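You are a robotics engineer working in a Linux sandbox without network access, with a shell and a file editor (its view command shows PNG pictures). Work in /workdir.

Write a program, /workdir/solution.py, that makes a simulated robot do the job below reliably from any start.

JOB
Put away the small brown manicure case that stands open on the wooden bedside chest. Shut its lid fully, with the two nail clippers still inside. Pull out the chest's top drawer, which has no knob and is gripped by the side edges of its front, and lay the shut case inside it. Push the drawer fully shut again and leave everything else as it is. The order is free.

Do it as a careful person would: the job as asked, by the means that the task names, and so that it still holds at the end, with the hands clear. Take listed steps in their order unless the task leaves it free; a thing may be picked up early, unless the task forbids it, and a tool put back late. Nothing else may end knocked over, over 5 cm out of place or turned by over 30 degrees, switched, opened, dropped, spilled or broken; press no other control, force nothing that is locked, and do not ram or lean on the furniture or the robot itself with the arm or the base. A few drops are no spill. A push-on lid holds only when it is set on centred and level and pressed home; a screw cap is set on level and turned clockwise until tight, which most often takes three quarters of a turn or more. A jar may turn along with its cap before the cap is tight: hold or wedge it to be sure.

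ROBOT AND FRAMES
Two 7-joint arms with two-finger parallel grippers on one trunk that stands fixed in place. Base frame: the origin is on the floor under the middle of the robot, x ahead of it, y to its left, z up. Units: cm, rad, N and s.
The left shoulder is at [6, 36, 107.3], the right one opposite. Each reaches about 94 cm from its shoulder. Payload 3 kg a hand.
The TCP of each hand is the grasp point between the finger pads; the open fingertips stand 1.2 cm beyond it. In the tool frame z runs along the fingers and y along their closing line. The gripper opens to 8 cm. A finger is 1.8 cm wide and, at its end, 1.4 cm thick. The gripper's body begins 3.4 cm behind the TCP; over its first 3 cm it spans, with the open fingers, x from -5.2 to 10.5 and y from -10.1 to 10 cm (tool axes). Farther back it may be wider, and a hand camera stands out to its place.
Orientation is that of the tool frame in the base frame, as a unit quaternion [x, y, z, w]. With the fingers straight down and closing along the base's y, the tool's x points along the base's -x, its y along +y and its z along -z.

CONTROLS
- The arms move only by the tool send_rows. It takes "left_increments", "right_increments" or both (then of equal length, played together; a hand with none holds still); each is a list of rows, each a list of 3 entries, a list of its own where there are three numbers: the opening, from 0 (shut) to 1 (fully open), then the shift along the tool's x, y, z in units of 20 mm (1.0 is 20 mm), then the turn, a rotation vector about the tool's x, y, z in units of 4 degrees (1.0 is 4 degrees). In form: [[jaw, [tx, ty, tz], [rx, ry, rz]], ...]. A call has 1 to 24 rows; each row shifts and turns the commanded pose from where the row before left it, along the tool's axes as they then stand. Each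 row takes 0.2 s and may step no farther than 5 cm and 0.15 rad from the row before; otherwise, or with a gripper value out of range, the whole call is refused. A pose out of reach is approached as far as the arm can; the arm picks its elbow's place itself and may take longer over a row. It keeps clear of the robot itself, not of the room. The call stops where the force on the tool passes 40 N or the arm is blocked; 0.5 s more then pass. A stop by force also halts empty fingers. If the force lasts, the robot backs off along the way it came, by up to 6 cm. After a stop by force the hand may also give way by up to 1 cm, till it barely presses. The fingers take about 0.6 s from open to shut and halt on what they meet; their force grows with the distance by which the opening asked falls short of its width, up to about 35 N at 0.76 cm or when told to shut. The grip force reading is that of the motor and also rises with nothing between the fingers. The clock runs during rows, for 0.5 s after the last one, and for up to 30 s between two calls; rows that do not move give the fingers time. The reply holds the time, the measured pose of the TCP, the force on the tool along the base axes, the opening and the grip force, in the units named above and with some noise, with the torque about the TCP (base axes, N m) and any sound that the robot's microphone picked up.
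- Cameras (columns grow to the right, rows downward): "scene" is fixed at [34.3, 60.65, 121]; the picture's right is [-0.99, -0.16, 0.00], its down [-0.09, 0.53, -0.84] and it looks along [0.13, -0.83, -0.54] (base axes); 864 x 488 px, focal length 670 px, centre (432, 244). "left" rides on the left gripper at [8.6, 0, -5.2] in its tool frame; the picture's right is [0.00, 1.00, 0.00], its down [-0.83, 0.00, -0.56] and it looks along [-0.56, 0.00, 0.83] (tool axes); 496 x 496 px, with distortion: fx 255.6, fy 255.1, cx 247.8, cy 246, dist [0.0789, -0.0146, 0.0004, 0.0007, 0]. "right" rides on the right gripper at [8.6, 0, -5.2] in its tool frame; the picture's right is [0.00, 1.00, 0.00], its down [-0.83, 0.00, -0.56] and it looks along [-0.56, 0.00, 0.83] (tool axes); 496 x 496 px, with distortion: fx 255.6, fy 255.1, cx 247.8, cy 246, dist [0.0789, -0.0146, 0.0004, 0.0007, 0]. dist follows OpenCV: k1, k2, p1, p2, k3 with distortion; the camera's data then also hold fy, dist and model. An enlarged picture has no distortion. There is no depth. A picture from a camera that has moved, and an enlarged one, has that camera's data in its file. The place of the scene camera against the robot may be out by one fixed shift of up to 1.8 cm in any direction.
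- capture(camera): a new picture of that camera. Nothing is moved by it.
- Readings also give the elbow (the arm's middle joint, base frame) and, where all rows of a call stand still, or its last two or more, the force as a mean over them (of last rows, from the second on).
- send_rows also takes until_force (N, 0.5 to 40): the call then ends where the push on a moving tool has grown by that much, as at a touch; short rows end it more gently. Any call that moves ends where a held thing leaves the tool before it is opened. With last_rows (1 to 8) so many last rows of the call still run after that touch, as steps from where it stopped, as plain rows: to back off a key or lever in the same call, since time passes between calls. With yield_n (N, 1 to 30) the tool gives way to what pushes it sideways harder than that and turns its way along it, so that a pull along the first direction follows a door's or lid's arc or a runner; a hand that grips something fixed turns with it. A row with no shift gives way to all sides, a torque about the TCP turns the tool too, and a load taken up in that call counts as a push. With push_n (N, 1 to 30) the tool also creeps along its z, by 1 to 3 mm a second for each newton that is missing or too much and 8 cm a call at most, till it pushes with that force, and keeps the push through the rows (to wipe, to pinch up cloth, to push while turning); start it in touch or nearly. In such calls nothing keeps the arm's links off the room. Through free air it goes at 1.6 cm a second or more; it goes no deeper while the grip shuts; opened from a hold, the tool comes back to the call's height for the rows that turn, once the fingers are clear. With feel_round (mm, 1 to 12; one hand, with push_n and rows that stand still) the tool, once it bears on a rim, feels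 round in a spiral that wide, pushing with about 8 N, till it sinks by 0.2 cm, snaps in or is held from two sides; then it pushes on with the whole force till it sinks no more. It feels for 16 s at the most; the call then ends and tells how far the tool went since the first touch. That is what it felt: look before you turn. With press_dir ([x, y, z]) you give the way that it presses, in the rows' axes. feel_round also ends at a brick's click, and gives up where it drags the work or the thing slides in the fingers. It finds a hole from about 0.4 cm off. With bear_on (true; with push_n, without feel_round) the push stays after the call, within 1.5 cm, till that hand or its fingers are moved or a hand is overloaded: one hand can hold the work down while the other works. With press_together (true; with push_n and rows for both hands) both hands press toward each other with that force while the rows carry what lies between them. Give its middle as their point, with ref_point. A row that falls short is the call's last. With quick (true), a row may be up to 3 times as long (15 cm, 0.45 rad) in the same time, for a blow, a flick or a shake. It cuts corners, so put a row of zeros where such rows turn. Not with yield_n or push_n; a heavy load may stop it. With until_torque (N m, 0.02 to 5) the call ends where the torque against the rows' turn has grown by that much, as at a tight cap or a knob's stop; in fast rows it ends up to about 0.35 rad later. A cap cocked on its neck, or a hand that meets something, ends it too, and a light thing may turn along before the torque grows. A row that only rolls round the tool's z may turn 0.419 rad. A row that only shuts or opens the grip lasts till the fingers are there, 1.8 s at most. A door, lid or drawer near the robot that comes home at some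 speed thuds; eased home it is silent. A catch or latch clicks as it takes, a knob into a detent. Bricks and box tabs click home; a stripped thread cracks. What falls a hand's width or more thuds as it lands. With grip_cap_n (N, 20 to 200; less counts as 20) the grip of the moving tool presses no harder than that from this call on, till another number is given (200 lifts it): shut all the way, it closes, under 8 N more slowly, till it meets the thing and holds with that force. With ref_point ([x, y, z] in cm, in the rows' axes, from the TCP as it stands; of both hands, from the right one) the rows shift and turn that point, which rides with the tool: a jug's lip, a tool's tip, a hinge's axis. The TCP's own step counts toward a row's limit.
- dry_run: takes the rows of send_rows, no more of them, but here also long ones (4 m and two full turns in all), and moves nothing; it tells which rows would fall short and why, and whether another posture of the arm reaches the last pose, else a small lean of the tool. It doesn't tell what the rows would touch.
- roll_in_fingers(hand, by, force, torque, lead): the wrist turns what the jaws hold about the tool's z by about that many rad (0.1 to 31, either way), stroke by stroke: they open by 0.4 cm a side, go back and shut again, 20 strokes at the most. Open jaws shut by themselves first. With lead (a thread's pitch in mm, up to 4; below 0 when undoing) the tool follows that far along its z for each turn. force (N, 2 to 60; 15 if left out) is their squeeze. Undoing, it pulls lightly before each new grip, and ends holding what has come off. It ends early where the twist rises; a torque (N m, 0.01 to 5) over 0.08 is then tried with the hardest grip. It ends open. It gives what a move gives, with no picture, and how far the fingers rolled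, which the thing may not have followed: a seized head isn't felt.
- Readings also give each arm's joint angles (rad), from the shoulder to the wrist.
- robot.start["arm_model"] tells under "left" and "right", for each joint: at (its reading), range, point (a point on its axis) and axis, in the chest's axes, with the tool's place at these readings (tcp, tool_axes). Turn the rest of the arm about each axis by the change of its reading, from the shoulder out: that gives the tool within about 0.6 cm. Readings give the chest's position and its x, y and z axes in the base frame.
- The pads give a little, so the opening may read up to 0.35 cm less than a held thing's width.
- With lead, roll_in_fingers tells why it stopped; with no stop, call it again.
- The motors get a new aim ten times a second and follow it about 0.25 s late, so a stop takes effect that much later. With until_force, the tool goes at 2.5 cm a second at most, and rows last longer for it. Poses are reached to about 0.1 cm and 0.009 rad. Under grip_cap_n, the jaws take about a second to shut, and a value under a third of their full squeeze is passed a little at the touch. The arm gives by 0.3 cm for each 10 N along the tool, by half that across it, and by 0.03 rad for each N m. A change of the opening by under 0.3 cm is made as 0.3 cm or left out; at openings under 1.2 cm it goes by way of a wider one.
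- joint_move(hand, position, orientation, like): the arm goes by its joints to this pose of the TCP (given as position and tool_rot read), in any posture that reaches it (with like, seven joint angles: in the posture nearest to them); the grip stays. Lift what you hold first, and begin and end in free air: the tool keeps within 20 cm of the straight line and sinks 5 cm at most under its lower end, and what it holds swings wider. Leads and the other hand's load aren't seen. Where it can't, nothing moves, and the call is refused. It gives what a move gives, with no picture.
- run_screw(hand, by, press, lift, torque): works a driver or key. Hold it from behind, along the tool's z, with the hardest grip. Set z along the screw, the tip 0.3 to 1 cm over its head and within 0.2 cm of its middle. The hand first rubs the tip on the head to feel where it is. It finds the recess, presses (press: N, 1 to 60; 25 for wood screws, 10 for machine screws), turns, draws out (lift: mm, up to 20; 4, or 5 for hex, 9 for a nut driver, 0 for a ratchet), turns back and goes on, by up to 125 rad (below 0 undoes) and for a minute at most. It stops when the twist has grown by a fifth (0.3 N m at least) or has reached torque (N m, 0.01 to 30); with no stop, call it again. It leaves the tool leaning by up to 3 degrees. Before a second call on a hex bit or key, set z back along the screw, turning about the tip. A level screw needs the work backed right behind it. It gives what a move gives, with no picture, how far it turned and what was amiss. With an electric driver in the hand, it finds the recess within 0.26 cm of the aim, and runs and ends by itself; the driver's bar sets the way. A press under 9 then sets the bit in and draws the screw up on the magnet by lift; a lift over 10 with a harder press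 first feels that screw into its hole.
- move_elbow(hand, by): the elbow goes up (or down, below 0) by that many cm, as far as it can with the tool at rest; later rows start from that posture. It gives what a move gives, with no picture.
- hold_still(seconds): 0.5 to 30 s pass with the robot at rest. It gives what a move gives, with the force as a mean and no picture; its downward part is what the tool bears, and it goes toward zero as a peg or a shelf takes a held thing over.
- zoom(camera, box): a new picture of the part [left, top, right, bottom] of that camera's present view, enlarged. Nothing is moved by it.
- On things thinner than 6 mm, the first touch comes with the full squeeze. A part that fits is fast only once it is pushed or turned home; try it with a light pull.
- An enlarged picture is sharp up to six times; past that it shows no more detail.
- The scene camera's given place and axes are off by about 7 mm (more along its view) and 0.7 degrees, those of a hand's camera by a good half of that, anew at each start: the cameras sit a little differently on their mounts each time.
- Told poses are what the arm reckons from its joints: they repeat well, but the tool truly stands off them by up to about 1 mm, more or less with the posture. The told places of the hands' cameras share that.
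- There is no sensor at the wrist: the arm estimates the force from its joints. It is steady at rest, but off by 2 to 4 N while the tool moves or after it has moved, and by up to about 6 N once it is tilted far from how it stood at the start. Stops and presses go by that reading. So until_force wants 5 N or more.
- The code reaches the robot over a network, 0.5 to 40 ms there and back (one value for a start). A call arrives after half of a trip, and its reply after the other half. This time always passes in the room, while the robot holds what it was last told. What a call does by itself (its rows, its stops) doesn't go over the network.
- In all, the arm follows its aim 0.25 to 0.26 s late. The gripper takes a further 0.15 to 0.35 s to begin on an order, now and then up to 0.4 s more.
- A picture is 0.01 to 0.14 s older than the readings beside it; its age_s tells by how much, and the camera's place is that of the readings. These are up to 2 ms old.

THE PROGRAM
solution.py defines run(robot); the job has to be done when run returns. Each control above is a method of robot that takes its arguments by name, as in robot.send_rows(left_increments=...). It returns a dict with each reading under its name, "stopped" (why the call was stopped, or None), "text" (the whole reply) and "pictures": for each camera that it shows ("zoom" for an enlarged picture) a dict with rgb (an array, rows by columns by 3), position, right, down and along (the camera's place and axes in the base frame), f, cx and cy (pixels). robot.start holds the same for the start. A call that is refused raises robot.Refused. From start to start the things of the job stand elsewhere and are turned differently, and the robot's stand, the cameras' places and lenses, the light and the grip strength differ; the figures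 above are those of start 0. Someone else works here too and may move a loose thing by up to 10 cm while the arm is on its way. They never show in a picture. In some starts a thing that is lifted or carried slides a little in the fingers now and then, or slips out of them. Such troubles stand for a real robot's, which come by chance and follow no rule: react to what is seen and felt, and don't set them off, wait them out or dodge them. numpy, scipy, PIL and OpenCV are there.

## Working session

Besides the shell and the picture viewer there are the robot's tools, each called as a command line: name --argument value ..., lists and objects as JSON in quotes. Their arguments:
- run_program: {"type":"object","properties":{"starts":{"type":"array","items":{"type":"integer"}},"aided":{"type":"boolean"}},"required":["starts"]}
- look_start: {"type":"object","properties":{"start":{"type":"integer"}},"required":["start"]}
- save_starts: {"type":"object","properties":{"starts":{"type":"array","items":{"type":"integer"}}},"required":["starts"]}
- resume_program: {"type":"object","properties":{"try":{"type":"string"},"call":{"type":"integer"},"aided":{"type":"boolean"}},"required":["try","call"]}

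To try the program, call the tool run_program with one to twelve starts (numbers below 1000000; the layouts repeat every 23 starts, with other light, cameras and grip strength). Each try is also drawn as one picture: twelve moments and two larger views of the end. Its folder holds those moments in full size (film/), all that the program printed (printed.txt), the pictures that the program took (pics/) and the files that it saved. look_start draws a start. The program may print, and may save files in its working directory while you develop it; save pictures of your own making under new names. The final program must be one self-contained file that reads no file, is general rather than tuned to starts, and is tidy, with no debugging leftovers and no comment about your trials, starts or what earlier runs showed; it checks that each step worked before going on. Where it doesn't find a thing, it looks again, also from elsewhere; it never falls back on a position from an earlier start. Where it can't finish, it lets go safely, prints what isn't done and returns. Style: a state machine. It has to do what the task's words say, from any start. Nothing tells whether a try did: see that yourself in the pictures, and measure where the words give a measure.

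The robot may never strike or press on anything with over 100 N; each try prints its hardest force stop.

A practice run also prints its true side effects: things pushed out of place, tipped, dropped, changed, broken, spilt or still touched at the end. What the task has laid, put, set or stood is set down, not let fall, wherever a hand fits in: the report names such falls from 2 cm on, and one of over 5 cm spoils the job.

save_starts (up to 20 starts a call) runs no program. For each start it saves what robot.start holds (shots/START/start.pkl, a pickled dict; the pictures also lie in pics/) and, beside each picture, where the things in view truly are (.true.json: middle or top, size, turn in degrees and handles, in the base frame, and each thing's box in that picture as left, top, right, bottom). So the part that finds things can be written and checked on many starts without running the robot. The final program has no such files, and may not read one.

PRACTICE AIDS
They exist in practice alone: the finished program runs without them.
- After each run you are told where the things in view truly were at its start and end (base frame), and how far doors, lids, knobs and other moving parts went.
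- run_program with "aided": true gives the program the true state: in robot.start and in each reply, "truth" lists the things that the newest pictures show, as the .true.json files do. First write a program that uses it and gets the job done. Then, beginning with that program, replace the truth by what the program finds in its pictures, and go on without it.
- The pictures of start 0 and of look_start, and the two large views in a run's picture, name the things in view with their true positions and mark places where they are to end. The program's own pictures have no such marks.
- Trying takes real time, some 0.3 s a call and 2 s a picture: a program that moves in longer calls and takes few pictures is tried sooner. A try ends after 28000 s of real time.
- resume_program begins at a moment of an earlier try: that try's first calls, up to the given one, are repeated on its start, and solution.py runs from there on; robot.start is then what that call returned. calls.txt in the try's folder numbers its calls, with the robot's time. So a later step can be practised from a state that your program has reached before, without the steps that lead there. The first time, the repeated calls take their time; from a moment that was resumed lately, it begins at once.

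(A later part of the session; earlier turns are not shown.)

View /workdir/pics/ov_a.png

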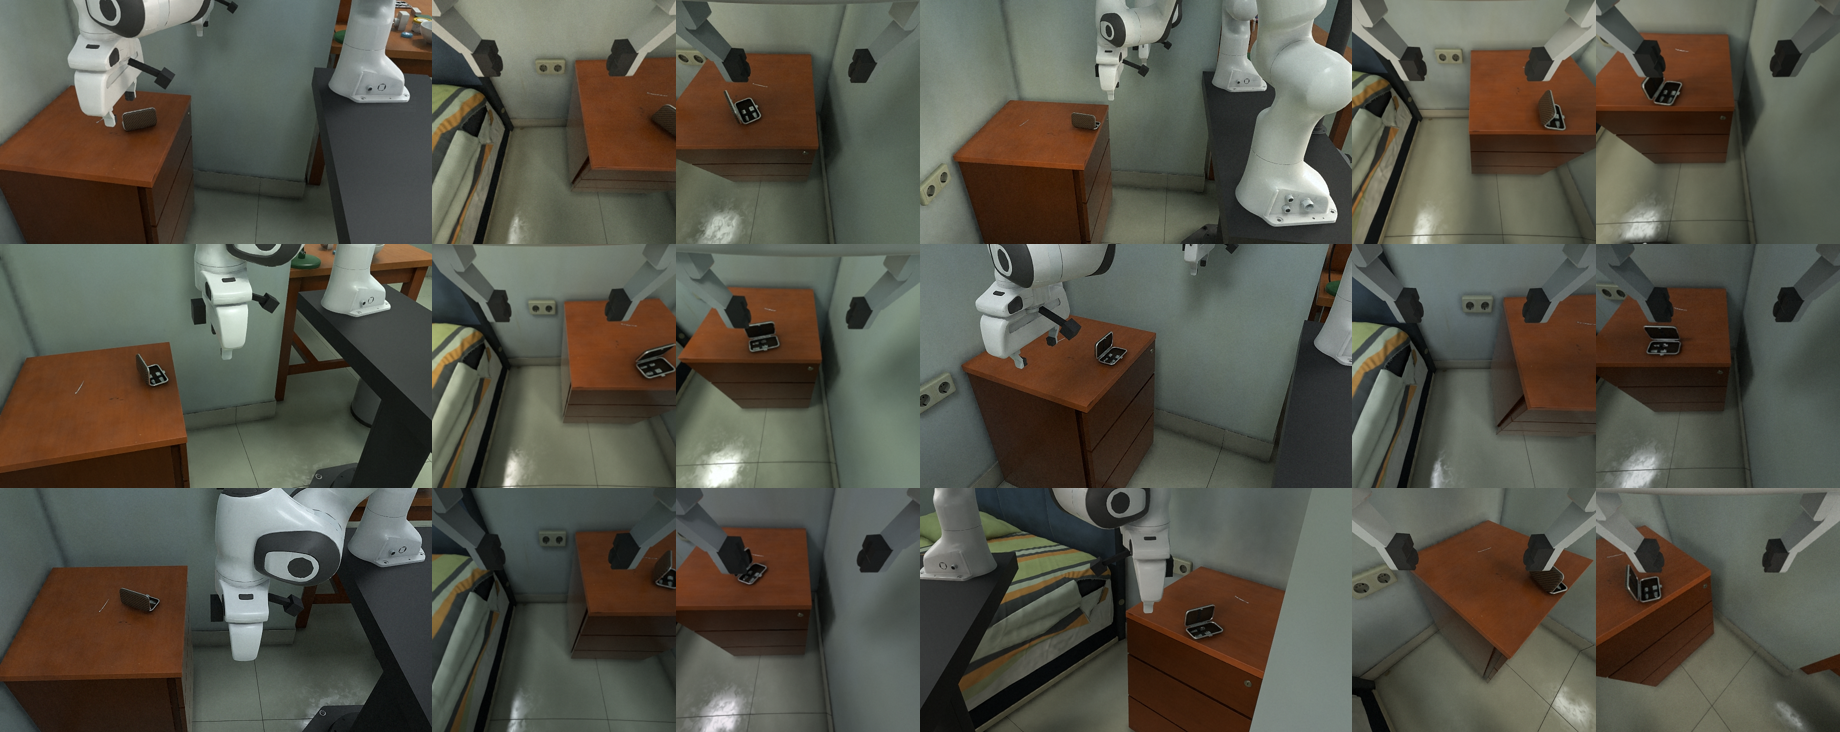

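View /workdir/pics/ov_b.png

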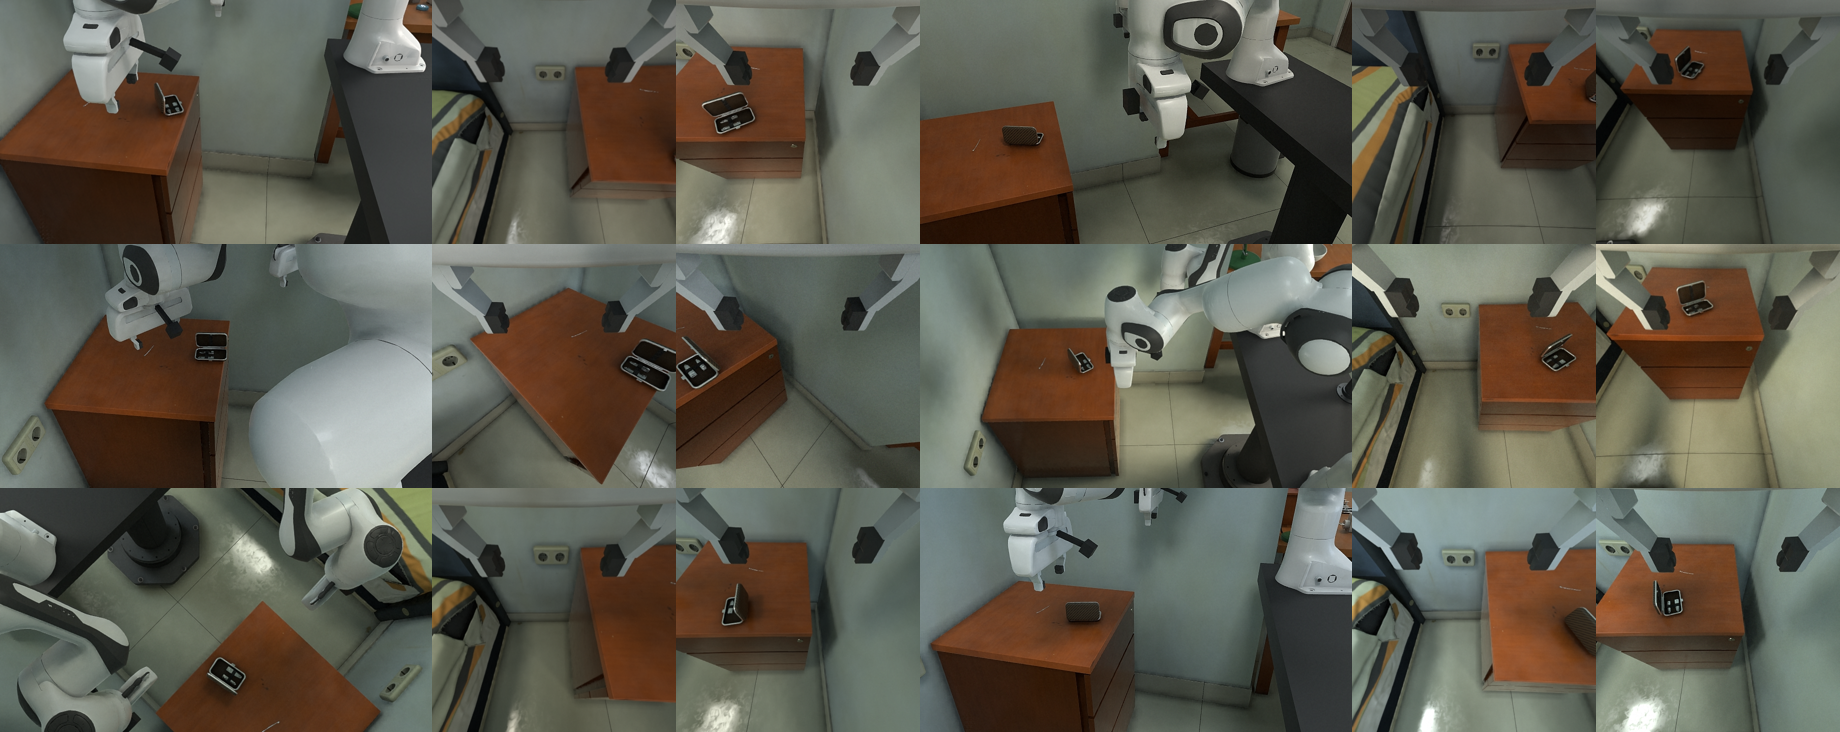

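View /workdir/pics/ov_c.png

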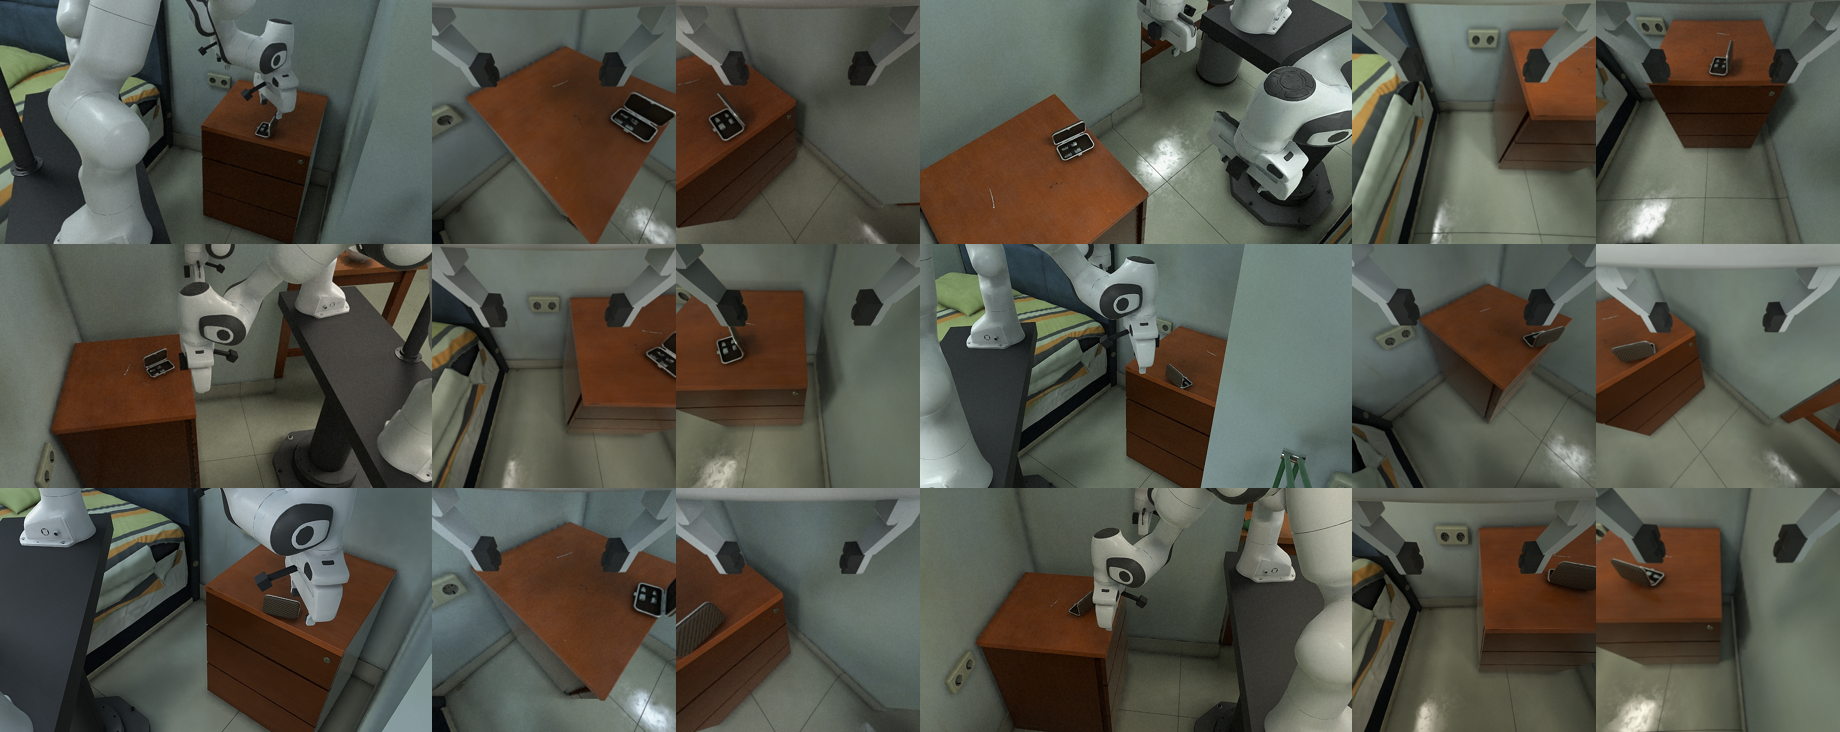

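View /workdir/shots/3/pics/000_scene.png

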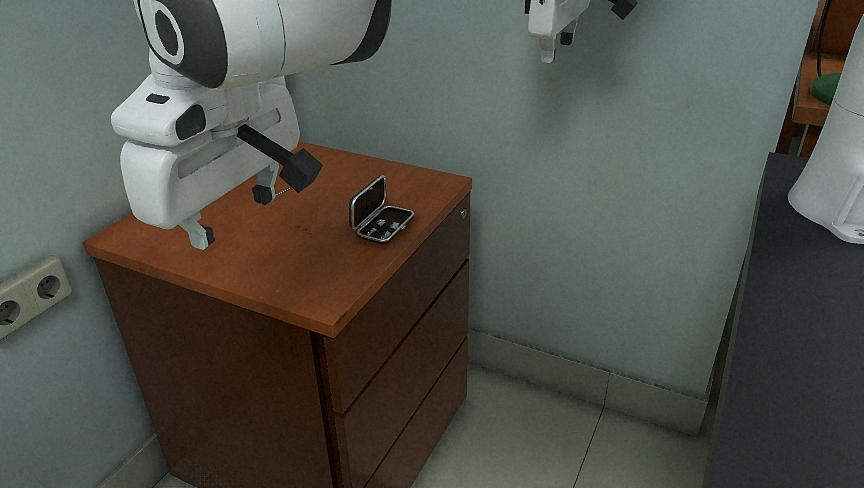

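```bash
mkdir -p /workdir/dev && cd /workdir/dev && cat > lib0.py <<'E'
import numpy as np, cv2, pickle, math
from scipy.spatial.transform import Rotation as Rot
def unit(v):
    v=np.asarray(v,float); return v/np.linalg.norm(v)
def frame(z,y):
    z=unit(z); y=np.asarray(y,float); y=unit(y-z*(y@z)); return np.column_stack([np.cross(y,z),y,z])
class Hand:
    def __init__(s,robot,name):
        s.r=robot; s.n=name; s.jaw=1.0; s.upd(robot.start)
    def upd(s,d):
        s.d=d; s.p=np.array(d[s.n+'_position']); s.R=Rot.from_quat(d[s.n+'_tool_rot']).as_matrix()
        s.f=np.array(d[s.n+'_force']); s.open=d[s.n+'_opening']; s.q=np.array(d[s.n+'_joint angles'])
    def rows(s,p,R,step=3.0,turn=0.12,jaw=None):
        if jaw is not None: s.jaw=jaw
        rv=Rot.from_matrix(s.R.T@R).as_rotvec(); dp=np.asarray(p,float)-s.p
        n=max(1,int(math.ceil(max(np.linalg.norm(dp)/step,np.linalg.norm(rv)/turn))))
        out=[]; Rk=s.R; dR=Rot.from_rotvec(rv/n).as_matrix()
        for k in range(n):
            out.append([s.jaw,list(map(float,Rk.T@dp/n/2)),list(map(float,np.degrees(rv/n)/4))]); Rk=Rk@dR
        return out
    def send(s,rows,**k):
        d=s.r.send_rows(**{s.n+'_increments':rows},**k); s.upd(d); return d
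    def go(s,p,R=None,step=3.0,turn=0.12,jaw=None,**k):
        R=s.R if R is None else R
        while True:
            rows=s.rows(p,R,step,turn,jaw)
            d=s.send(rows[:24],**k)
            if len(rows)<=24 or d['stopped']: break
        print(s.n,'go',np.round(p,2),'->',s.p,'rot err %.3f'%np.linalg.norm(Rot.from_matrix(s.R.T@R).as_rotvec()),'F',s.f,'open',s.open,'stop',d['stopped'],'q',s.q,'t',d['time_s'])
        return d
    def grip(s,jaw,**k):
        s.jaw=jaw; d=s.send([[jaw,[0,0,0],[0,0,0]]],**k); print('grip',s.open,d[s.n+'_finger_force'],s.f,d['stopped']); return d
def truth(d,name):
    for t in d['truth'] if isinstance(d['truth'],list) else d['truth']['things']:
        if t['name']==name: return t
def camframe(along,down):
    """tool rotation such that the camera looks along 'along'"""
    a=unit(along); dn=np.asarray(down,float); dn=unit(dn-a*(dn@a)); r=np.cross(dn,a)
    C=np.column_stack([r,dn,a]); T=np.column_stack([[0,1,0],unit([-0.827,0,-0.562]),unit([-0.562,0,0.827])])
    return C@T.T
def campose(eye,target,down):
    R=camframe(np.asarray(target,float)-eye,down); return np.asarray(eye,float)-R@np.array([8.6,0,-5.2]),R
SH={}
def shot(robot,cam,key):
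    d=robot.capture(camera=cam); SH[key]=d['pictures'][cam]; pickle.dump(SH,open('shots.pkl','wb')); return d
def zoom(robot,cam,box,key):
    d=robot.zoom(camera=cam,box=box); SH[key]=d['pictures']['zoom']; pickle.dump(SH,open('shots.pkl','wb')); return d
E
cat > e1.py <<'E'
def run(robot):
    print(type(robot.start['truth']), robot.start['truth'] if False else '')
    print([m for m in dir(robot) if not m.startswith('_')])
    L=Hand(robot,'left'); Rr=Hand(robot,'right')
    d=L.go(L.p+[-5,10,0])
    print(d['text']); print(d.keys(), d['pictures'].keys())
    p,R=campose([50,22,66],[62,-2.5,52],[0,0,1])
    print(p,R)
    rows=L.rows(p,R,step=100,turn=10)
    d=robot.dry_run(left_increments=rows); print(d)
    L.go(p,R); shot(robot,'left','a')
    d=zoom(robot,'left',[170,170,330,330],'az'); print({k:v for k,v in d['pictures']['zoom'].items() if k!='rgb'},d['pictures']['zoom']['rgb'].shape)
    p,R=campose([58,16,62],[62,-2.5,52],[0,0,1])
    L.go(p,R); shot(robot,'left','b')
    zoom(robot,'left',[170,170,330,330],'bz')
    p,R=campose([62,14,62],[62,-2.5,54],[0,0,1])
    L.go(p,R); shot(robot,'left','c')
    zoom(robot,'left',[170,170,330,330],'cz')
    shot(robot,'scene','s')
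    p,R=campose([62,-35,85],[72,-27,60],[1,0,0])
    Rr.go(p,R); d=shot(robot,'right','r')
    zoom(robot,'right',[170,170,330,330],'rz')
    print(d['text'])
E
cat lib0.py e1.py > ../solution.py
```

```text
(no output)
```

run_program --starts '[0]' --aided true

```text
start 0: the program ran to its end; ended at 9 s after 15 calls; force stops 0; side effects: none; picture: runs/003_start0/film.png
truly, at the start (base frame, cm): brown manicure case lid middle [70.2, -23.9, 63.4], turned to 85.1 degrees (shut 0.0, open 180.0); bedside chest top drawer middle [78.9, -25.1, 47.0], slid to 0.0 (shut 0.0, open 33.0); manicure case middle [72.1, -26.9, 59.6], turned 32.0 degrees; drawer lock middle [61.4, -45.9, 52.9], turned to -0.0 degrees (shut 0.0, open 90.0); brown set large clipper elastic middle [71.6, -28.8, 59.7], slid to 0.24 (shut 0.0, open 0.6); large nail clipper middle [71.4, -28.9, 59.5], turned 32.0 degrees; brown set large nail clipper lever middle [71.9, -28.6, 59.8], turned to -0.0 degrees (shut 0.0, open 174.0); brown set large nail clipper jaw middle [71.8, -28.7, 59.7], turned to -0.0 degrees (shut 0.0, open 2.0); brown set small clipper elastic middle [70.1, -26.5, 59.7], slid to 0.24 (shut 0.0, open 0.6); brown set spare elastic middle [70.8, -27.6, 59.4], slid to -0.0 (shut 0.0, open 0.6); brown set small nail clipper lever middle [70.5, -26.3, 59.8], turned to -0.0 degrees (shut 0.0, open 174.0); brown set small nail clipper jaw middle [70.4, -26.4, 59.7], turned to -0.0 degrees (shut 0.0, open 2.0); brown case clasp button middle [73.7, -29.6, 59.9], slid to -0.0 (shut 0.0, open 0.2)
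truly, at the end (base frame, cm): brown manicure case lid middle [70.2, -23.9, 63.4], turned to 85.1 degrees (shut 0.0, open 180.0); bedside chest top drawer middle [78.9, -25.1, 47.0], slid to 0.0 (shut 0.0, open 33.0); manicure case middle [72.1, -26.9, 59.6], turned 32.0 degrees; brown set ear pick elastic middle [70.2, -24.2, 64.2], slid to -0.0 (shut 0.0, open 0.6); brown set tweezers elastic middle [70.1, -24.1, 63.0], slid to -0.0 (shut 0.0, open 0.6); brown set file elastic middle [70.1, -24.0, 61.7], slid to -0.0 (shut 0.0, open 0.6); brown set large clipper elastic middle [71.6, -28.8, 59.7], slid to 0.24 (shut 0.0, open 0.6); brown set large nail clipper lever middle [71.9, -28.6, 59.8], turned to -0.0 degrees (shut 0.0, open 174.0); brown case clasp button middle [73.7, -29.6, 59.9], slid to -0.0 (shut 0.0, open 0.2); brown set large nail clipper jaw middle [71.8, -28.7, 59.7], turned to -0.0 degrees (shut 0.0, open 2.0); large nail clipper middle [71.4, -28.9, 59.5], turned 32.0 degrees; brown set large nail clipper post middle [73.1, -27.9, 59.7], turned to 0.0 degrees (shut 0.0, open 180.0); brown set spare elastic middle [70.8, -27.6, 59.4], slid to -0.0 (shut 0.0, open 0.6); brown set small nail clipper lever middle [70.5, -26.3, 59.8], turned to -0.0 degrees (shut 0.0, open 174.0); brown set small clipper elastic middle [70.1, -26.5, 59.7], slid to 0.24 (shut 0.0, open 0.6); brown set small nail clipper jaw middle [70.4, -26.4, 59.7], turned to -0.0 degrees (shut 0.0, open 2.0)
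truly, parts that move: brown manicure case lid turns from 0 (shut) to 180 (open) degrees: 85.1 at the start, 85.1 to 85.1 on the way, 85.1 at the end; bedside chest top drawer slides from 0 (shut) to 330 (open) mm: 0 at the start, 0 to 0 on the way, 0 at the end; drawer lock turns from 0 (shut) to 90 (open) degrees: -0 at the start, -0 to -0 on the way, -0 at the end; brown set large clipper elastic slides from 0 (shut) to 6 (open) mm: 2.4 at the start, 2.4 to 2.4 on the way, 2.4 at the end; brown set large nail clipper lever turns from 0 (shut) to 174 (open) degrees: -0 at the start, -0 to -0 on the way, -0 at the end; brown set large nail clipper jaw turns from 0 (shut) to 2 (open) degrees: -0 at the start, -0 to -0 on the way, -0 at the end; brown set small clipper elastic slides from 0 (shut) to 6 (open) mm: 2.4 at the start, 2.4 to 2.4 on the way, 2.4 at the end; brown set spare elastic slides from 0 (shut) to 6 (open) mm: -0 at the start, -0 to -0 on the way, -0 at the end
'centre': [71.6, -28.8, 59.7], 'moves': 'slides', 'axis': [0.0, 0.0, 1.0], 'now': 0.24, 'shut_open': [0.0, 0.6]}, {'name': 'large nail clipper', 'centre': [71.4, -28.9, 59.5], 'size': [5.2, 1.3, 0.2], 'yaw': 32.0, 'tilt': 0, 'foot_top_z': [59.4, 59.6]}, {'name': 'brown set large nail clipper lever', 'centre': [71.9, -28.6, 59.8], 'handles': [[70.5, -29.5, 59.7]], 'moves': 'turns', 'axis': [-0.53, 0.85, 0.0], 'pivot': [73.1, -27.9, 59.9], 'now': -0.0, 'shut_open': [0.0, 174.0]}, {'name': 'brown set large nail clipper jaw', 'centre': [71.8, -28.7, 59.7], 'moves': 'turns', 'axis': [-0.53, 0.85, 0.0], 'pivot': [69.9, -29.9, 59.5], 'now': -0.0, 'shut_open': [0.0, 2.0]}, {'name': 'brown set small clipper elastic', 'centre': [70.1, -26.5, 59.7], 'moves': 'slides', 'axis': [0.0, 0.0, 1.0], 'now': 0.24,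 'shut_open': [0.0, 0.6]}, {'name': 'brown set spare elastic', 'centre': [70.8, -27.6, 59.4], 'moves': 'slides', 'axis': [0.0, 0.0, 1.0], 'now': -0.0, 'shut_open': [0.0, 0.6]}, {'name': 'brown set small nail clipper lever', 'centre': [70.5, -26.3, 59.8], 'handles': [[69.2, -27.1, 59.7]], 'moves': 'turns', 'axis': [-0.53, 0.85, 0.0], 'pivot': [71.6, -25.6, 59.9], 'now': -0.0, 'shut_open': [0.0, 174.0]}, {'name': 'brown set small nail clipper jaw', 'centre': [70.4, -26.4, 59.7], 'moves': 'turns', 'axis': [-0.53, 0.85, 0.0], 'pivot': [68.6, -27.5, 59.5], 'now': -0.0, 'shut_open': [0.0, 2.0]}, {'name': 'brown case clasp button', 'centre': [73.7, -29.6, 59.9], 'handles': [[73.9, -29.9, 59.9]], 'moves': 'slides', 'axis': [-0.53, 0.85, 0.0], 'now': -0.0, 'shut_open': [0.0, 0.2]}], 'pictures': {}}
left go [54.42 12.98 65.56] -> [54.46 13.01 65.56] rot err 0.003 F [0.4 1.8 2.7] open 8.0 stop None q [-0.115  1.014  0.342  2.201 -0.469 -0.328 -0.616] t 4.1
{'position': array([50.12, 21.91, 66.04]), 'right': array([0.8983, 0.4396, 0.0025]), 'down': array([ 0.1981, -0.4098,  0.8904]), 'along': array([ 0.3924, -0.7993, -0.4552]), 'f': 796.7, 'cx': 241.4, 'cy': 235.7, 'age_s': 0.043} (496, 496, 3)
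left go [60.12  6.19 61.44] -> [60.15  6.34 61.43] rot err 0.011 F [-1.6  0.7  2. ] open 8.0 stop None q [-0.161  1.267  0.51   1.803 -0.586  0.019 -0.785] t 5.5
left go [62.    3.95 61.79] -> [61.98  3.8  61.75] rot err 0.007 F [0.8 2.1 0.8] open 8.0 stop None q [-0.253  1.395  0.675  1.658 -0.641  0.243 -1.044] t 6.5
right go [ 69.17 -32.85  78.29] -> [ 69.19 -32.81  78.32] rot err 0.007 F [0.8 1.  0.6] open 8.0 stop None q [-0.12   0.798  0.119  1.63   0.246  0.984 -0.223] t 8.8
taken
```

```bash
cd /workdir/runs/003_start0; ls . pics; cut -c1-400 printed.txt | head -60; cat calls.txt | cut -c1-200; python3 -c "
from PIL import Image
import glob
fs=sorted(glob.glob('pics/*.png'));fs=[f for f in fs if '000_' not in f and 'scene' not in f]
print(fs)
W=Image.new('RGB',(496*4,496*2))
for i,f in enumerate(fs[:8]): W.paste(Image.open(f),((i//2)*496,(i%2)*496))
W.save('/workdir/pics/m.png')"
```

```text
.:
calls.txt
film
film.png
pics
printed.txt
shots.pkl
solution.py

pics:
000_left.json
000_left.png
000_right.json
000_right.png
000_scene.json
000_scene.png
004_left.json
004_left.png
005_zoom.json
005_zoom.png
008_left.json
008_left.png
009_zoom.json
009_zoom.png
011_left.json
011_left.png
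012_zoom.json
012_zoom.png
013_scene.json
013_scene.png
015_right.json
015_right.png
016_zoom.json
016_zoom.png
<class 'list'> 
['Refused', 'start']
left go [54.5  18.23 88.04] -> [54.41 18.22 88.05] rot err 0.003 F [0.  0.5 2.1] open 8.0 stop None q [ 0.291  0.216  0.058  2.347 -0.019  0.574  0.363] t 1.4
time_s: 1.4
left_position: [54.41, 18.22, 88.05]
left_tool_rot: [0.001, 1.0, -0.001, 0.001]
left_force: [0.0, 0.5, 2.1]
left_ft_torque: [-0.03, -0.13, 0.17]
left_opening: 8.0
left_finger_force: 0.0
left_joint angles: [0.291, 0.216, 0.058, 2.347, -0.019, 0.574, 0.363]
left_elbow: [20.12, 31.3, 136.4]
right_position: [53.59, -44.08, 87.42]
right_tool_rot: [0.0, 1.0, 0.0, 0.0]
right_force: [0.2, -0.6, 0.1]
right_ft_torque: [0.0, -0.09, 0.05]
right_opening: 8.0
right_finger_force: 0.1
right_joint angles: [-0.113, 0.157, -0.052, 2.459, 0.016, 0.525, -0.178]
right_elbow: [18.91, -37.9, 137.2]
left joints allow a turn about the tool's z of: [4.712, -1.745]
chest position: [0.01, -0.01, 107.3]
chest axes: [[1.0, 0.0, 0.0], [0.0, 1.0, 0.0001], [0.0, -0.0001, 1.0]]
dict_keys(['stopped', 'text', 'time_s', 'left_position', 'left_tool_rot', 'left_force', 'left_ft_torque', 'left_opening', 'left_finger_force', 'left_joint angles', 'left_elbow', 'right_position', 'right_tool_rot', 'right_force', 'right_ft_torque', 'right_opening', 'right_finger_force', 'right_joint angles', 'right_elbow', "left joints allow a turn about the tool's z of", 'chest position', 'chest a
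[54.41632497 12.98333652 65.55744662] [[-0.38606586  0.89806271  0.21079973]
 [ 0.7882178   0.43986745 -0.43038277]
 [-0.47923466  0.         -0.87768681]]
{'stopped': None, 'text': 'every row is in reach', 'every row is in reach': '', 'truth': [{'name': 'brown manicure case lid', 'centre': [70.2, -23.9, 63.4], 'handles': [[70.5, -24.4, 66.2]], 'moves': 'turns', 'axis': [-0.85, -0.53, 0.0], 'pivot': [70.4, -24.2, 60.1], 'now': 85.1, 'shut_open': [0.0, 180.0]}, {'name': 'bedside chest top drawer', 'centre': [78.9, -25.1, 47.0], 'handles': [[60.8, -2.5
left go [54.42 12.98 65.56] -> [54.46 13.01 65.56] rot err 0.003 F [0.4 1.8 2.7] open 8.0 stop None q [-0.115  1.014  0.342  2.201 -0.469 -0.328 -0.616] t 4.1
{'position': array([50.12, 21.91, 66.04]), 'right': array([0.8983, 0.4396, 0.0025]), 'down': array([ 0.1981, -0.4098,  0.8904]), 'along': array([ 0.3924, -0.7993, -0.4552]), 'f': 796.7, 'cx': 241.4, 'cy': 235.7, 'age_s': 0.043} (496, 496, 3)
left go [60.12  6.19 61.44] -> [60.15  6.34 61.43] rot err 0.011 F [-1.6  0.7  2. ] open 8.0 stop None q [-0.161  1.267  0.51   1.803 -0.586  0.019 -0.785] t 5.5
left go [62.    3.95 61.79] -> [61.98  3.8  61.75] rot err 0.007 F [0.8 2.1 0.8] open 8.0 stop None q [-0.253  1.395  0.675  1.658 -0.641  0.243 -1.044] t 6.5
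right go [ 69.17 -32.85  78.29] -> [ 69.19 -32.81  78.32] rot err 0.007 F [0.8 1.  0.6] open 8.0 stop None q [-0.12   0.798  0.119  1.63   0.246  0.984 -0.223] t 8.8
taken
1 1.4 s send_rows
2 1.4 s dry_run
3 4.1 s send_rows
4 4.1 s capture
5 4.2 s zoom
6 5.5 s send_rows
7 5.5 s capture
8 5.6 s zoom
9 6.5 s send_rows
10 6.5 s capture
11 6.6 s zoom
12 6.6 s capture
13 8.8 s send_rows
14 8.8 s capture
15 8.9 s zoom
['pics/004_left.png', 'pics/005_zoom.png', 'pics/008_left.png', 'pics/009_zoom.png', 'pics/011_left.png', 'pics/012_zoom.png', 'pics/015_right.png', 'pics/016_zoom.png']
```

View /workdir/pics/m.png

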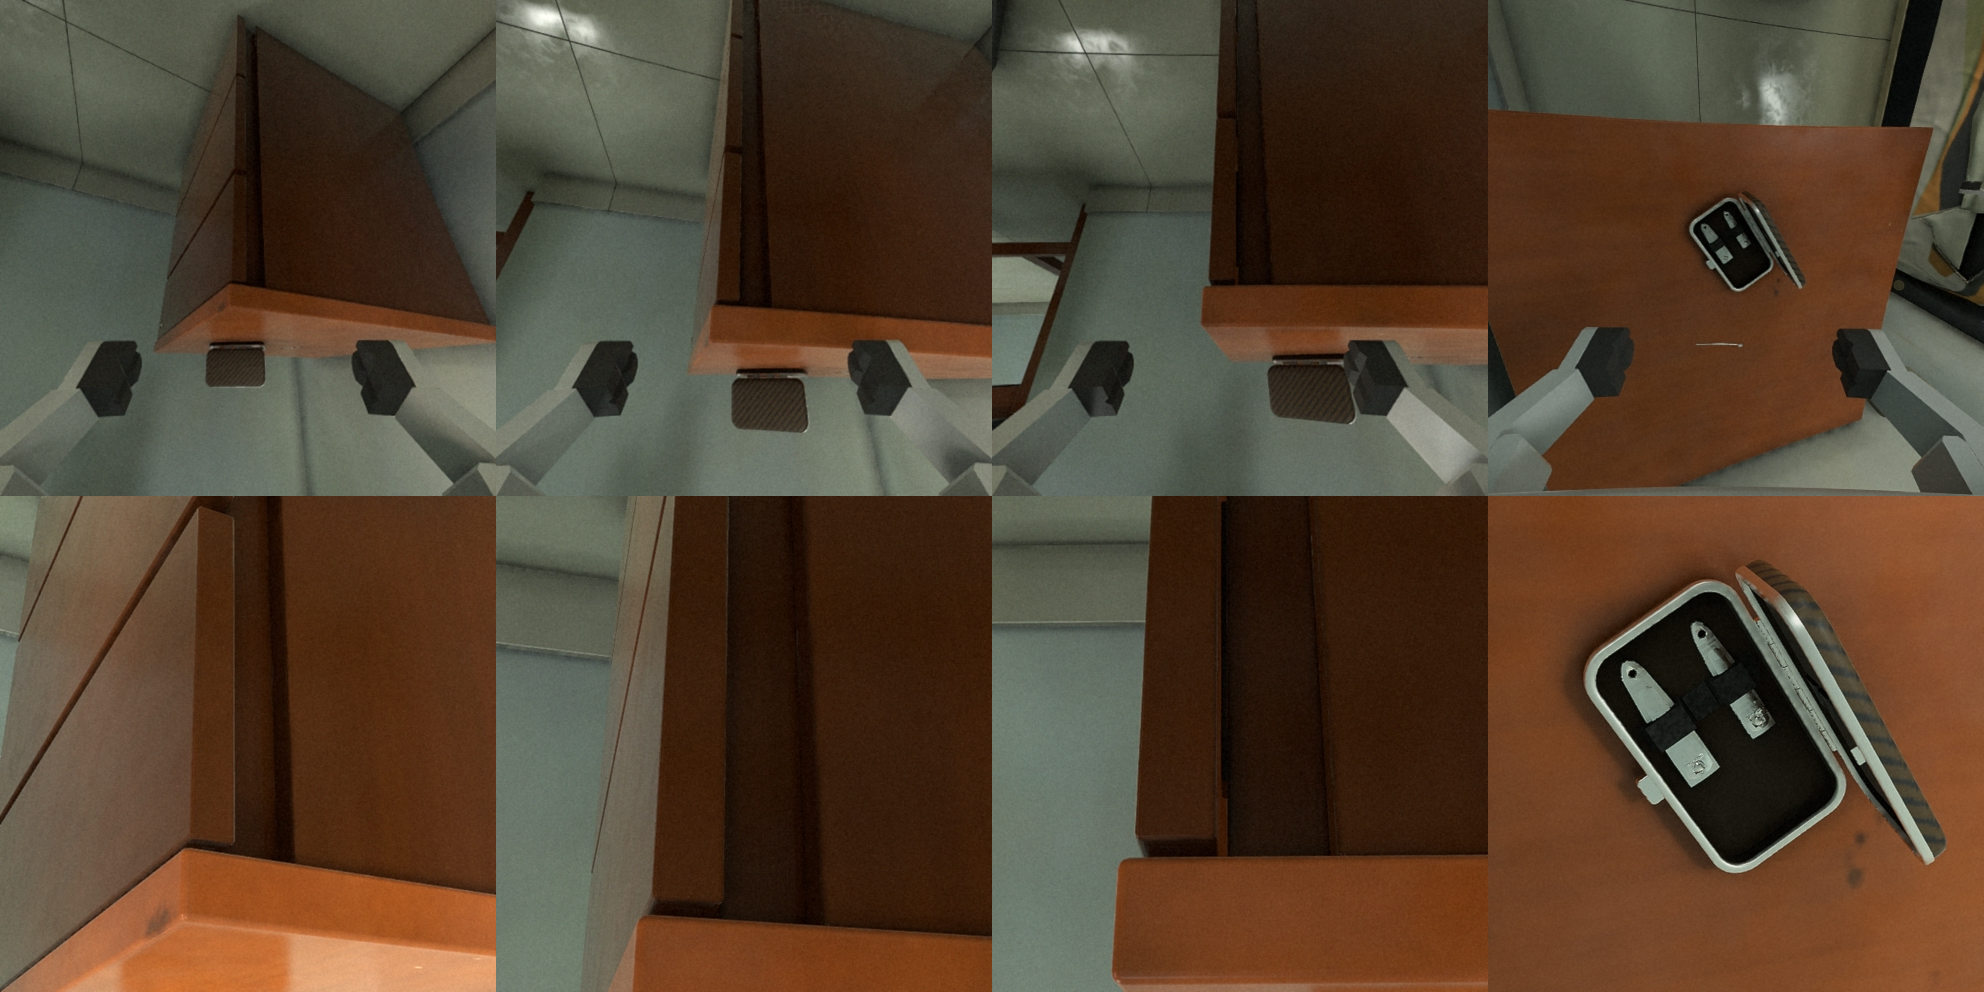

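```bash
cd /workdir/dev && cat > geo.py <<'E'
import numpy as np, cv2, pickle
def ray(p,uv):
    uv=np.asarray(uv,float).reshape(-1,2)
    if 'dist' in p:
        K=np.array([[p['f'],0,p['cx']],[0,p['fy'],p['cy']],[0,0,1]]); n=cv2.undistortPoints(uv[:,None],K,np.asarray(p['dist']))[:,0]
    else: n=(uv-[p['cx'],p['cy']])/p['f']
    d=n[:,:1]*p['right']+n[:,1:]*p['down']+p['along']; return d/np.linalg.norm(d,axis=1)[:,None]
def tri(obs):
    A=np.zeros((3,3));b=np.zeros(3)
    for p,uv in obs:
        d=ray(p,uv)[0];M=np.eye(3)-np.outer(d,d);A+=M;b+=M@p['position']
    return np.linalg.solve(A,b)
def onplane(p,uv,ax,val):
    d=ray(p,uv);o=np.asarray(p['position']);return o+d*((val-o[ax])/d[:,ax])[:,None]
def proj(p,X):
    X=np.asarray(X,float).reshape(-1,3)-p['position'];c=X@np.array([p['right'],p['down'],p['along']]).T
    x,y=c[:,0]/c[:,2],c[:,1]/c[:,2]
    if 'dist' in p:
        k1,k2,p1,p2,k3=p['dist'];r=x*x+y*y;g=1+k1*r+k2*r*r+k3*r**3
        x,y=x*g+2*p1*x*y+p2*(r+2*x*x),y*g+p1*(r+2*y*y)+2*p2*x*y
    return np.column_stack([x*p['f']+p['cx'],y*p.get('fy',p['f'])+p['cy']])
E
python3 -c "
from geo import *
S=pickle.load(open('../runs/003_start0/shots.pkl','rb'))
np.set_printoptions(precision=2,suppress=True)
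a,b,c=S['az'],S['bz'],S['cz']
print('top bottom corner',tri([(a,(185,353)),(b,(145,420)),(c,(128,363))]))
print('top corner',tri([(a,(184,421)),(c,(121,484))]))
print('front top f',tri([(a,(191,345)),(b,(155,404)),(c,(144,340))]))
print('front top b',tri([(a,(234,346)),(b,(227,410)),(c,(224,344))]))
def vline(obs):
    A=[];B=[]
    for p,uv in obs:
        d=ray(p,uv)[0];n=np.array([-d[1],d[0]]);n/=np.linalg.norm(n);A.append(n);B.append(n@p['position'][:2])
    return np.linalg.lstsq(np.array(A),np.array(B),rcond=None)[:2]
print('side edge',vline([(a,(294,366)),(b,(325,430)),(c,(346,359))]))
print('groove bottom',vline([(a,(276,364)),(b,(309,428)),(c,(339,359))]))
print('front bottom',onplane(a,[(198,12),(234,21)],1,-1.5))
r=S['r']; print(onplane(r,[(1932-1488,128),(1862-1488,420),(0,110),(1696-1488,345),(1742-1488,345)],2,59.1))
"
```

```text
top bottom corner [59.73 -1.99 57.26]
top corner [59.73 -1.92 59.62]
front top f [60.   -2.15 56.8 ]
front top b [61.67 -2.2  56.76]
side edge (array([64.23, -2.51]), array([0.]))
groove bottom (array([64.25, -3.91]), array([0.]))
front bottom [[59.64 -1.5  42.72]
 [61.29 -1.5  42.55]]
[[ 60.1   -2.58  59.1 ]
 [108.91  -2.84  59.1 ]
 [ 59.58 -45.35  59.1 ]
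 [ 84.69 -32.02  59.1 ]
 [ 86.33 -25.99  59.1 ]]
```

```bash
cd /workdir; python3 -c "
from PIL import Image
W=Image.new('RGB',(1800,900))
W.paste(Image.open('shots/2/pics/000_scene.png').crop((340,20,600,260)).resize((650,600),Image.LANCZOS),(0,0))
W.paste(Image.open('shots/7/pics/000_scene.png').crop((370,60,610,310)).resize((576,600),Image.LANCZOS),(650,0))
W.paste(Image.open('shots/13/pics/000_scene.png').crop((560,120,820,420)).resize((520,600),Image.LANCZOS),(1230,0))
W.crop((0,0,1800,600)).save('pics/m.png')"
```

```text
(no output)
```

View /workdir/pics/m.png

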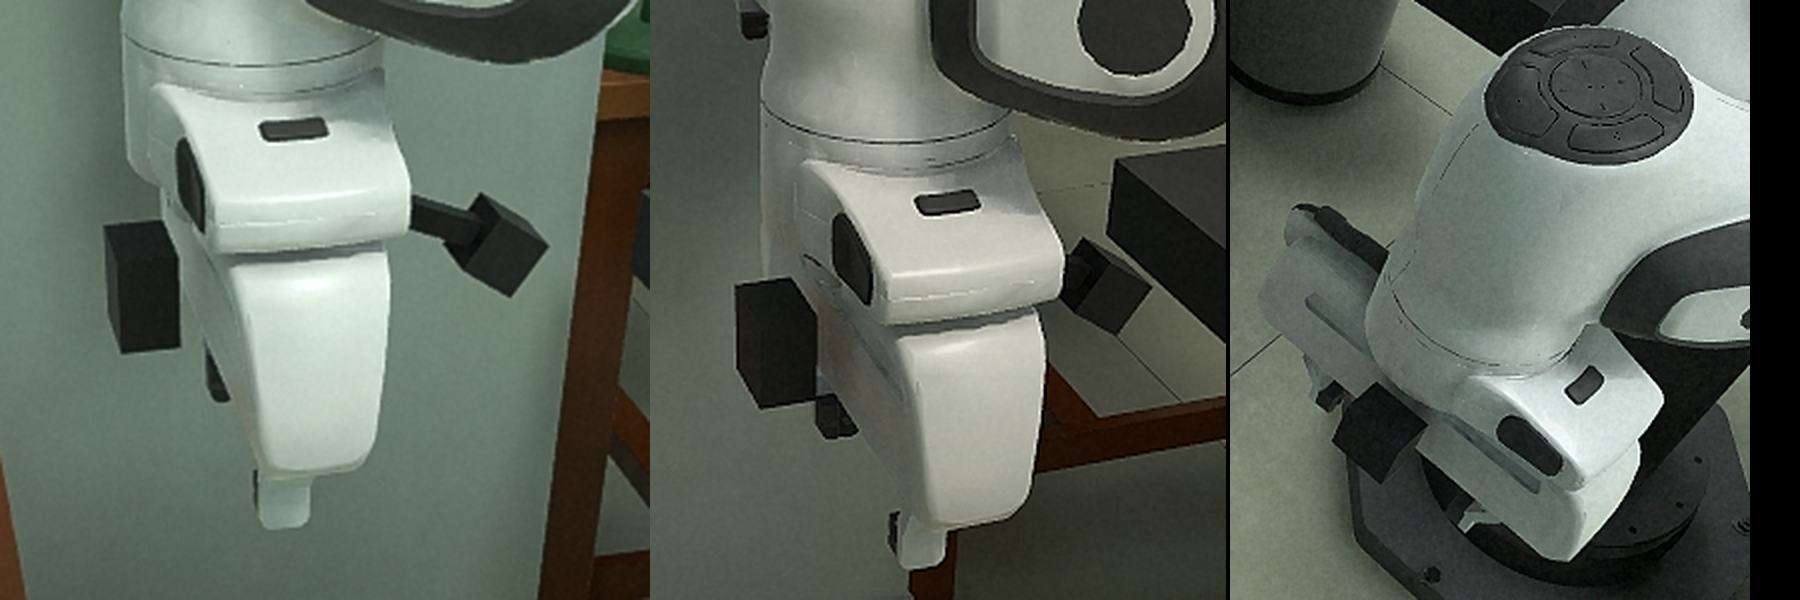

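```bash
cd /workdir/dev; python3 -c "
from geo import *
np.set_printoptions(precision=2,suppress=True)
for s,off,k,pts in ((2,(340,20),2.5,dict(boxbot=(121,352),boxbot2=(180,348),boxtop=(105,225),tip=(285,528),cam=(497,245),camlow=(511,297),camout=(549,246))),(7,(370,60),2.4,dict(boxbot=(110,408),boxtop=(85,283),tip=(272,567),camlow=(467,335),camout=(502,287)))):
    d=pickle.load(open(f'../shots/{s}/start.pkl','rb'));p=d['pictures']['scene'];t=np.array(d['left_position'])
    for n,uv in pts.items():
        y={'tip':5.4,'boxtop':2.0,'boxbot':2.0,'boxbot2':2.0}.get(n,1.2)
        print(s,n,onplane(p,[np.array(uv)/k+off],1,t[1]+y)[0]-t)
"
python3 - <<'E'
import re
s=open('/workdir/dev/lib0.py').read()
s=s.replace("s.jaw=1.0; s.upd(robot.start)","s.jaw=1.0; s.upd(robot.start); s.sync(); s.jaw=min(1.0,s.open/8)")
s=s.replace("    def rows(s,p,R","    def sync(s): s.cp=s.p.copy(); s.cR=s.R.copy()\n    def rows(s,p,R")
s=s.replace("s.R.T@R).as_rotvec(); dp=np.asarray(p,float)-s.p","s.cR.T@R).as_rotvec(); dp=np.asarray(p,float)-s.cp").replace("Rk=s.R;","Rk=s.cR;")
s=s.replace("s.upd(d); return d\n    def go","""s.upd(d)
        for j,t,r in rows: s.cp=s.cp+s.cR@np.array(t)*2; s.cR=s.cR@Rot.from_rotvec(np.radians(np.array(r)*4)).as_matrix()
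        if d['stopped']: s.sync()
        extra=[l for l in d['text'].split('\\n') if not l.startswith(('left','right','chest','time_s'))]
        if extra: print('   >>',extra)
        return d
    def path(s,poses,step=3.0,turn=0.12,**k):
        cp,cR=s.cp,s.cR; rows=[]
        for p,R in poses:
            rows+=s.rows(p,R,step,turn); s.cp,s.cR=np.asarray(p,float),R
        s.cp,s.cR=cp,cR
        for i in range(0,len(rows),24):
            d=s.send(rows[i:i+24],**k)
            if d['stopped']: break
        print(s.n,'path',np.round(poses[-1][0],2),'->',s.p,'F',s.f,'stop',d['stopped'],'q',s.q)
        return d
    def go""").replace("R=s.R if R is None","R=s.cR if R is None")
open('/workdir/dev/lib0.py','w').write(s)
E
cat > e2.py <<'E'
def tr(d):
    for n in ('manicure case','brown manicure case lid','bedside chest top drawer'):
        t=truth(d,n)
        if t: print('   T',n,t['centre'],t.get('now'),t.get('yaw'),t.get('tilt'))
def run(robot):
    L=Hand(robot,'left'); H=Hand(robot,'right')
    Z=np.array([0,0,1.])
    case=truth(robot.start,'manicure case'); lid=truth(robot.start,'brown manicure case lid')
    c=np.array(case['centre']); piv=np.array(lid['pivot']); fw=unit((c-piv)*[1,1,0]); ax=np.cross(Z,fw)
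    L.go(L.p+[-5,12,0])
    R=frame(-Z,fw if fw[1]>0 else -fw)
    R=frame(-Z,[0,1,0])
    def tip(r,ang,off): 
        a=np.radians(ang); return piv+r*(fw*np.cos(a)+Z*np.sin(a))+off*(-fw*np.sin(a)+Z*np.cos(a))
    back=-fw*1.4+Z*1.2
    H.go(tip(4.5,90,2.2)+back+Z*8,R,jaw=0)
    H.go(tip(4.5,90,2.2)+back)
    for a in (80,70,60,45,30,15):
        H.go(tip(5,a,1.1)+back,step=0.6); d=shot(robot,'scene','s%d'%a); tr(d)
    H.go(piv+fw*4.3+Z*2.2+Z*1.2); d=shot(robot,'scene','s0'); tr(d)
    for i in range(6):
        H.go(H.cp-Z*[1,.3,.2,.2,.2,.2][i],step=0.3); d=shot(robot,'scene','sp'); tr(d)
        if H.f[2]>25: break
    H.go(H.cp+Z*15,jaw=1); d=shot(robot,'right','r'); tr(d)
    zoom(robot,'right',[150,150,350,350],'rz')
    H.go([50,-42,88])
    # drawer
    a=np.radians(35); z=np.array([0,-np.cos(a),-np.sin(a)])
    R=frame(z,[1,0,0]); print(R)
    L.go([60.8,6,60],R,jaw=3/8)
    L.go([60.8,1.5,54]); shot(robot,'left','g0')
    L.go([60.8,-5,54],step=0.3,until_force=8); shot(robot,'left','g1'); shot(robot,'scene','g1s')
    L.go(L.cp+[0,0.3,0]); L.grip(0)
    for i in range(4):
        d=L.go(L.cp+[-[1,2,10,13][i],0,0],step=1); 
    d=shot(robot,'scene','o'); tr(d)
    L.grip(0.5); L.go(L.cp+[0,5,0]); L.go(L.cp+[0,5,15])
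    p,R=campose([35,-27,85],[47,-26,45],[1,0,0])
    H.go(p,R); d=shot(robot,'right','dr'); tr(d)
    print([t['name'] for t in d['truth']])
E
cat lib0.py e2.py > ../solution.py
```

```text
2 boxbot [5.37 2.   4.9 ]
2 boxbot2 [3.27 2.   4.84]
2 boxtop [5.72 2.   9.71]
2 tip [ 0.16  5.4  -0.98]
2 cam [-8.45  1.2   7.3 ]
2 camlow [-9.19  1.2   5.17]
2 camout [-10.44   1.2    7.08]
7 boxbot [6.03 2.   5.66]
7 boxtop [ 6.85  2.   10.84]
7 tip [ 0.85  5.4  -0.28]
7 camlow [-8.68  1.2   5.68]
7 camout [-9.94  1.2   7.57]
```

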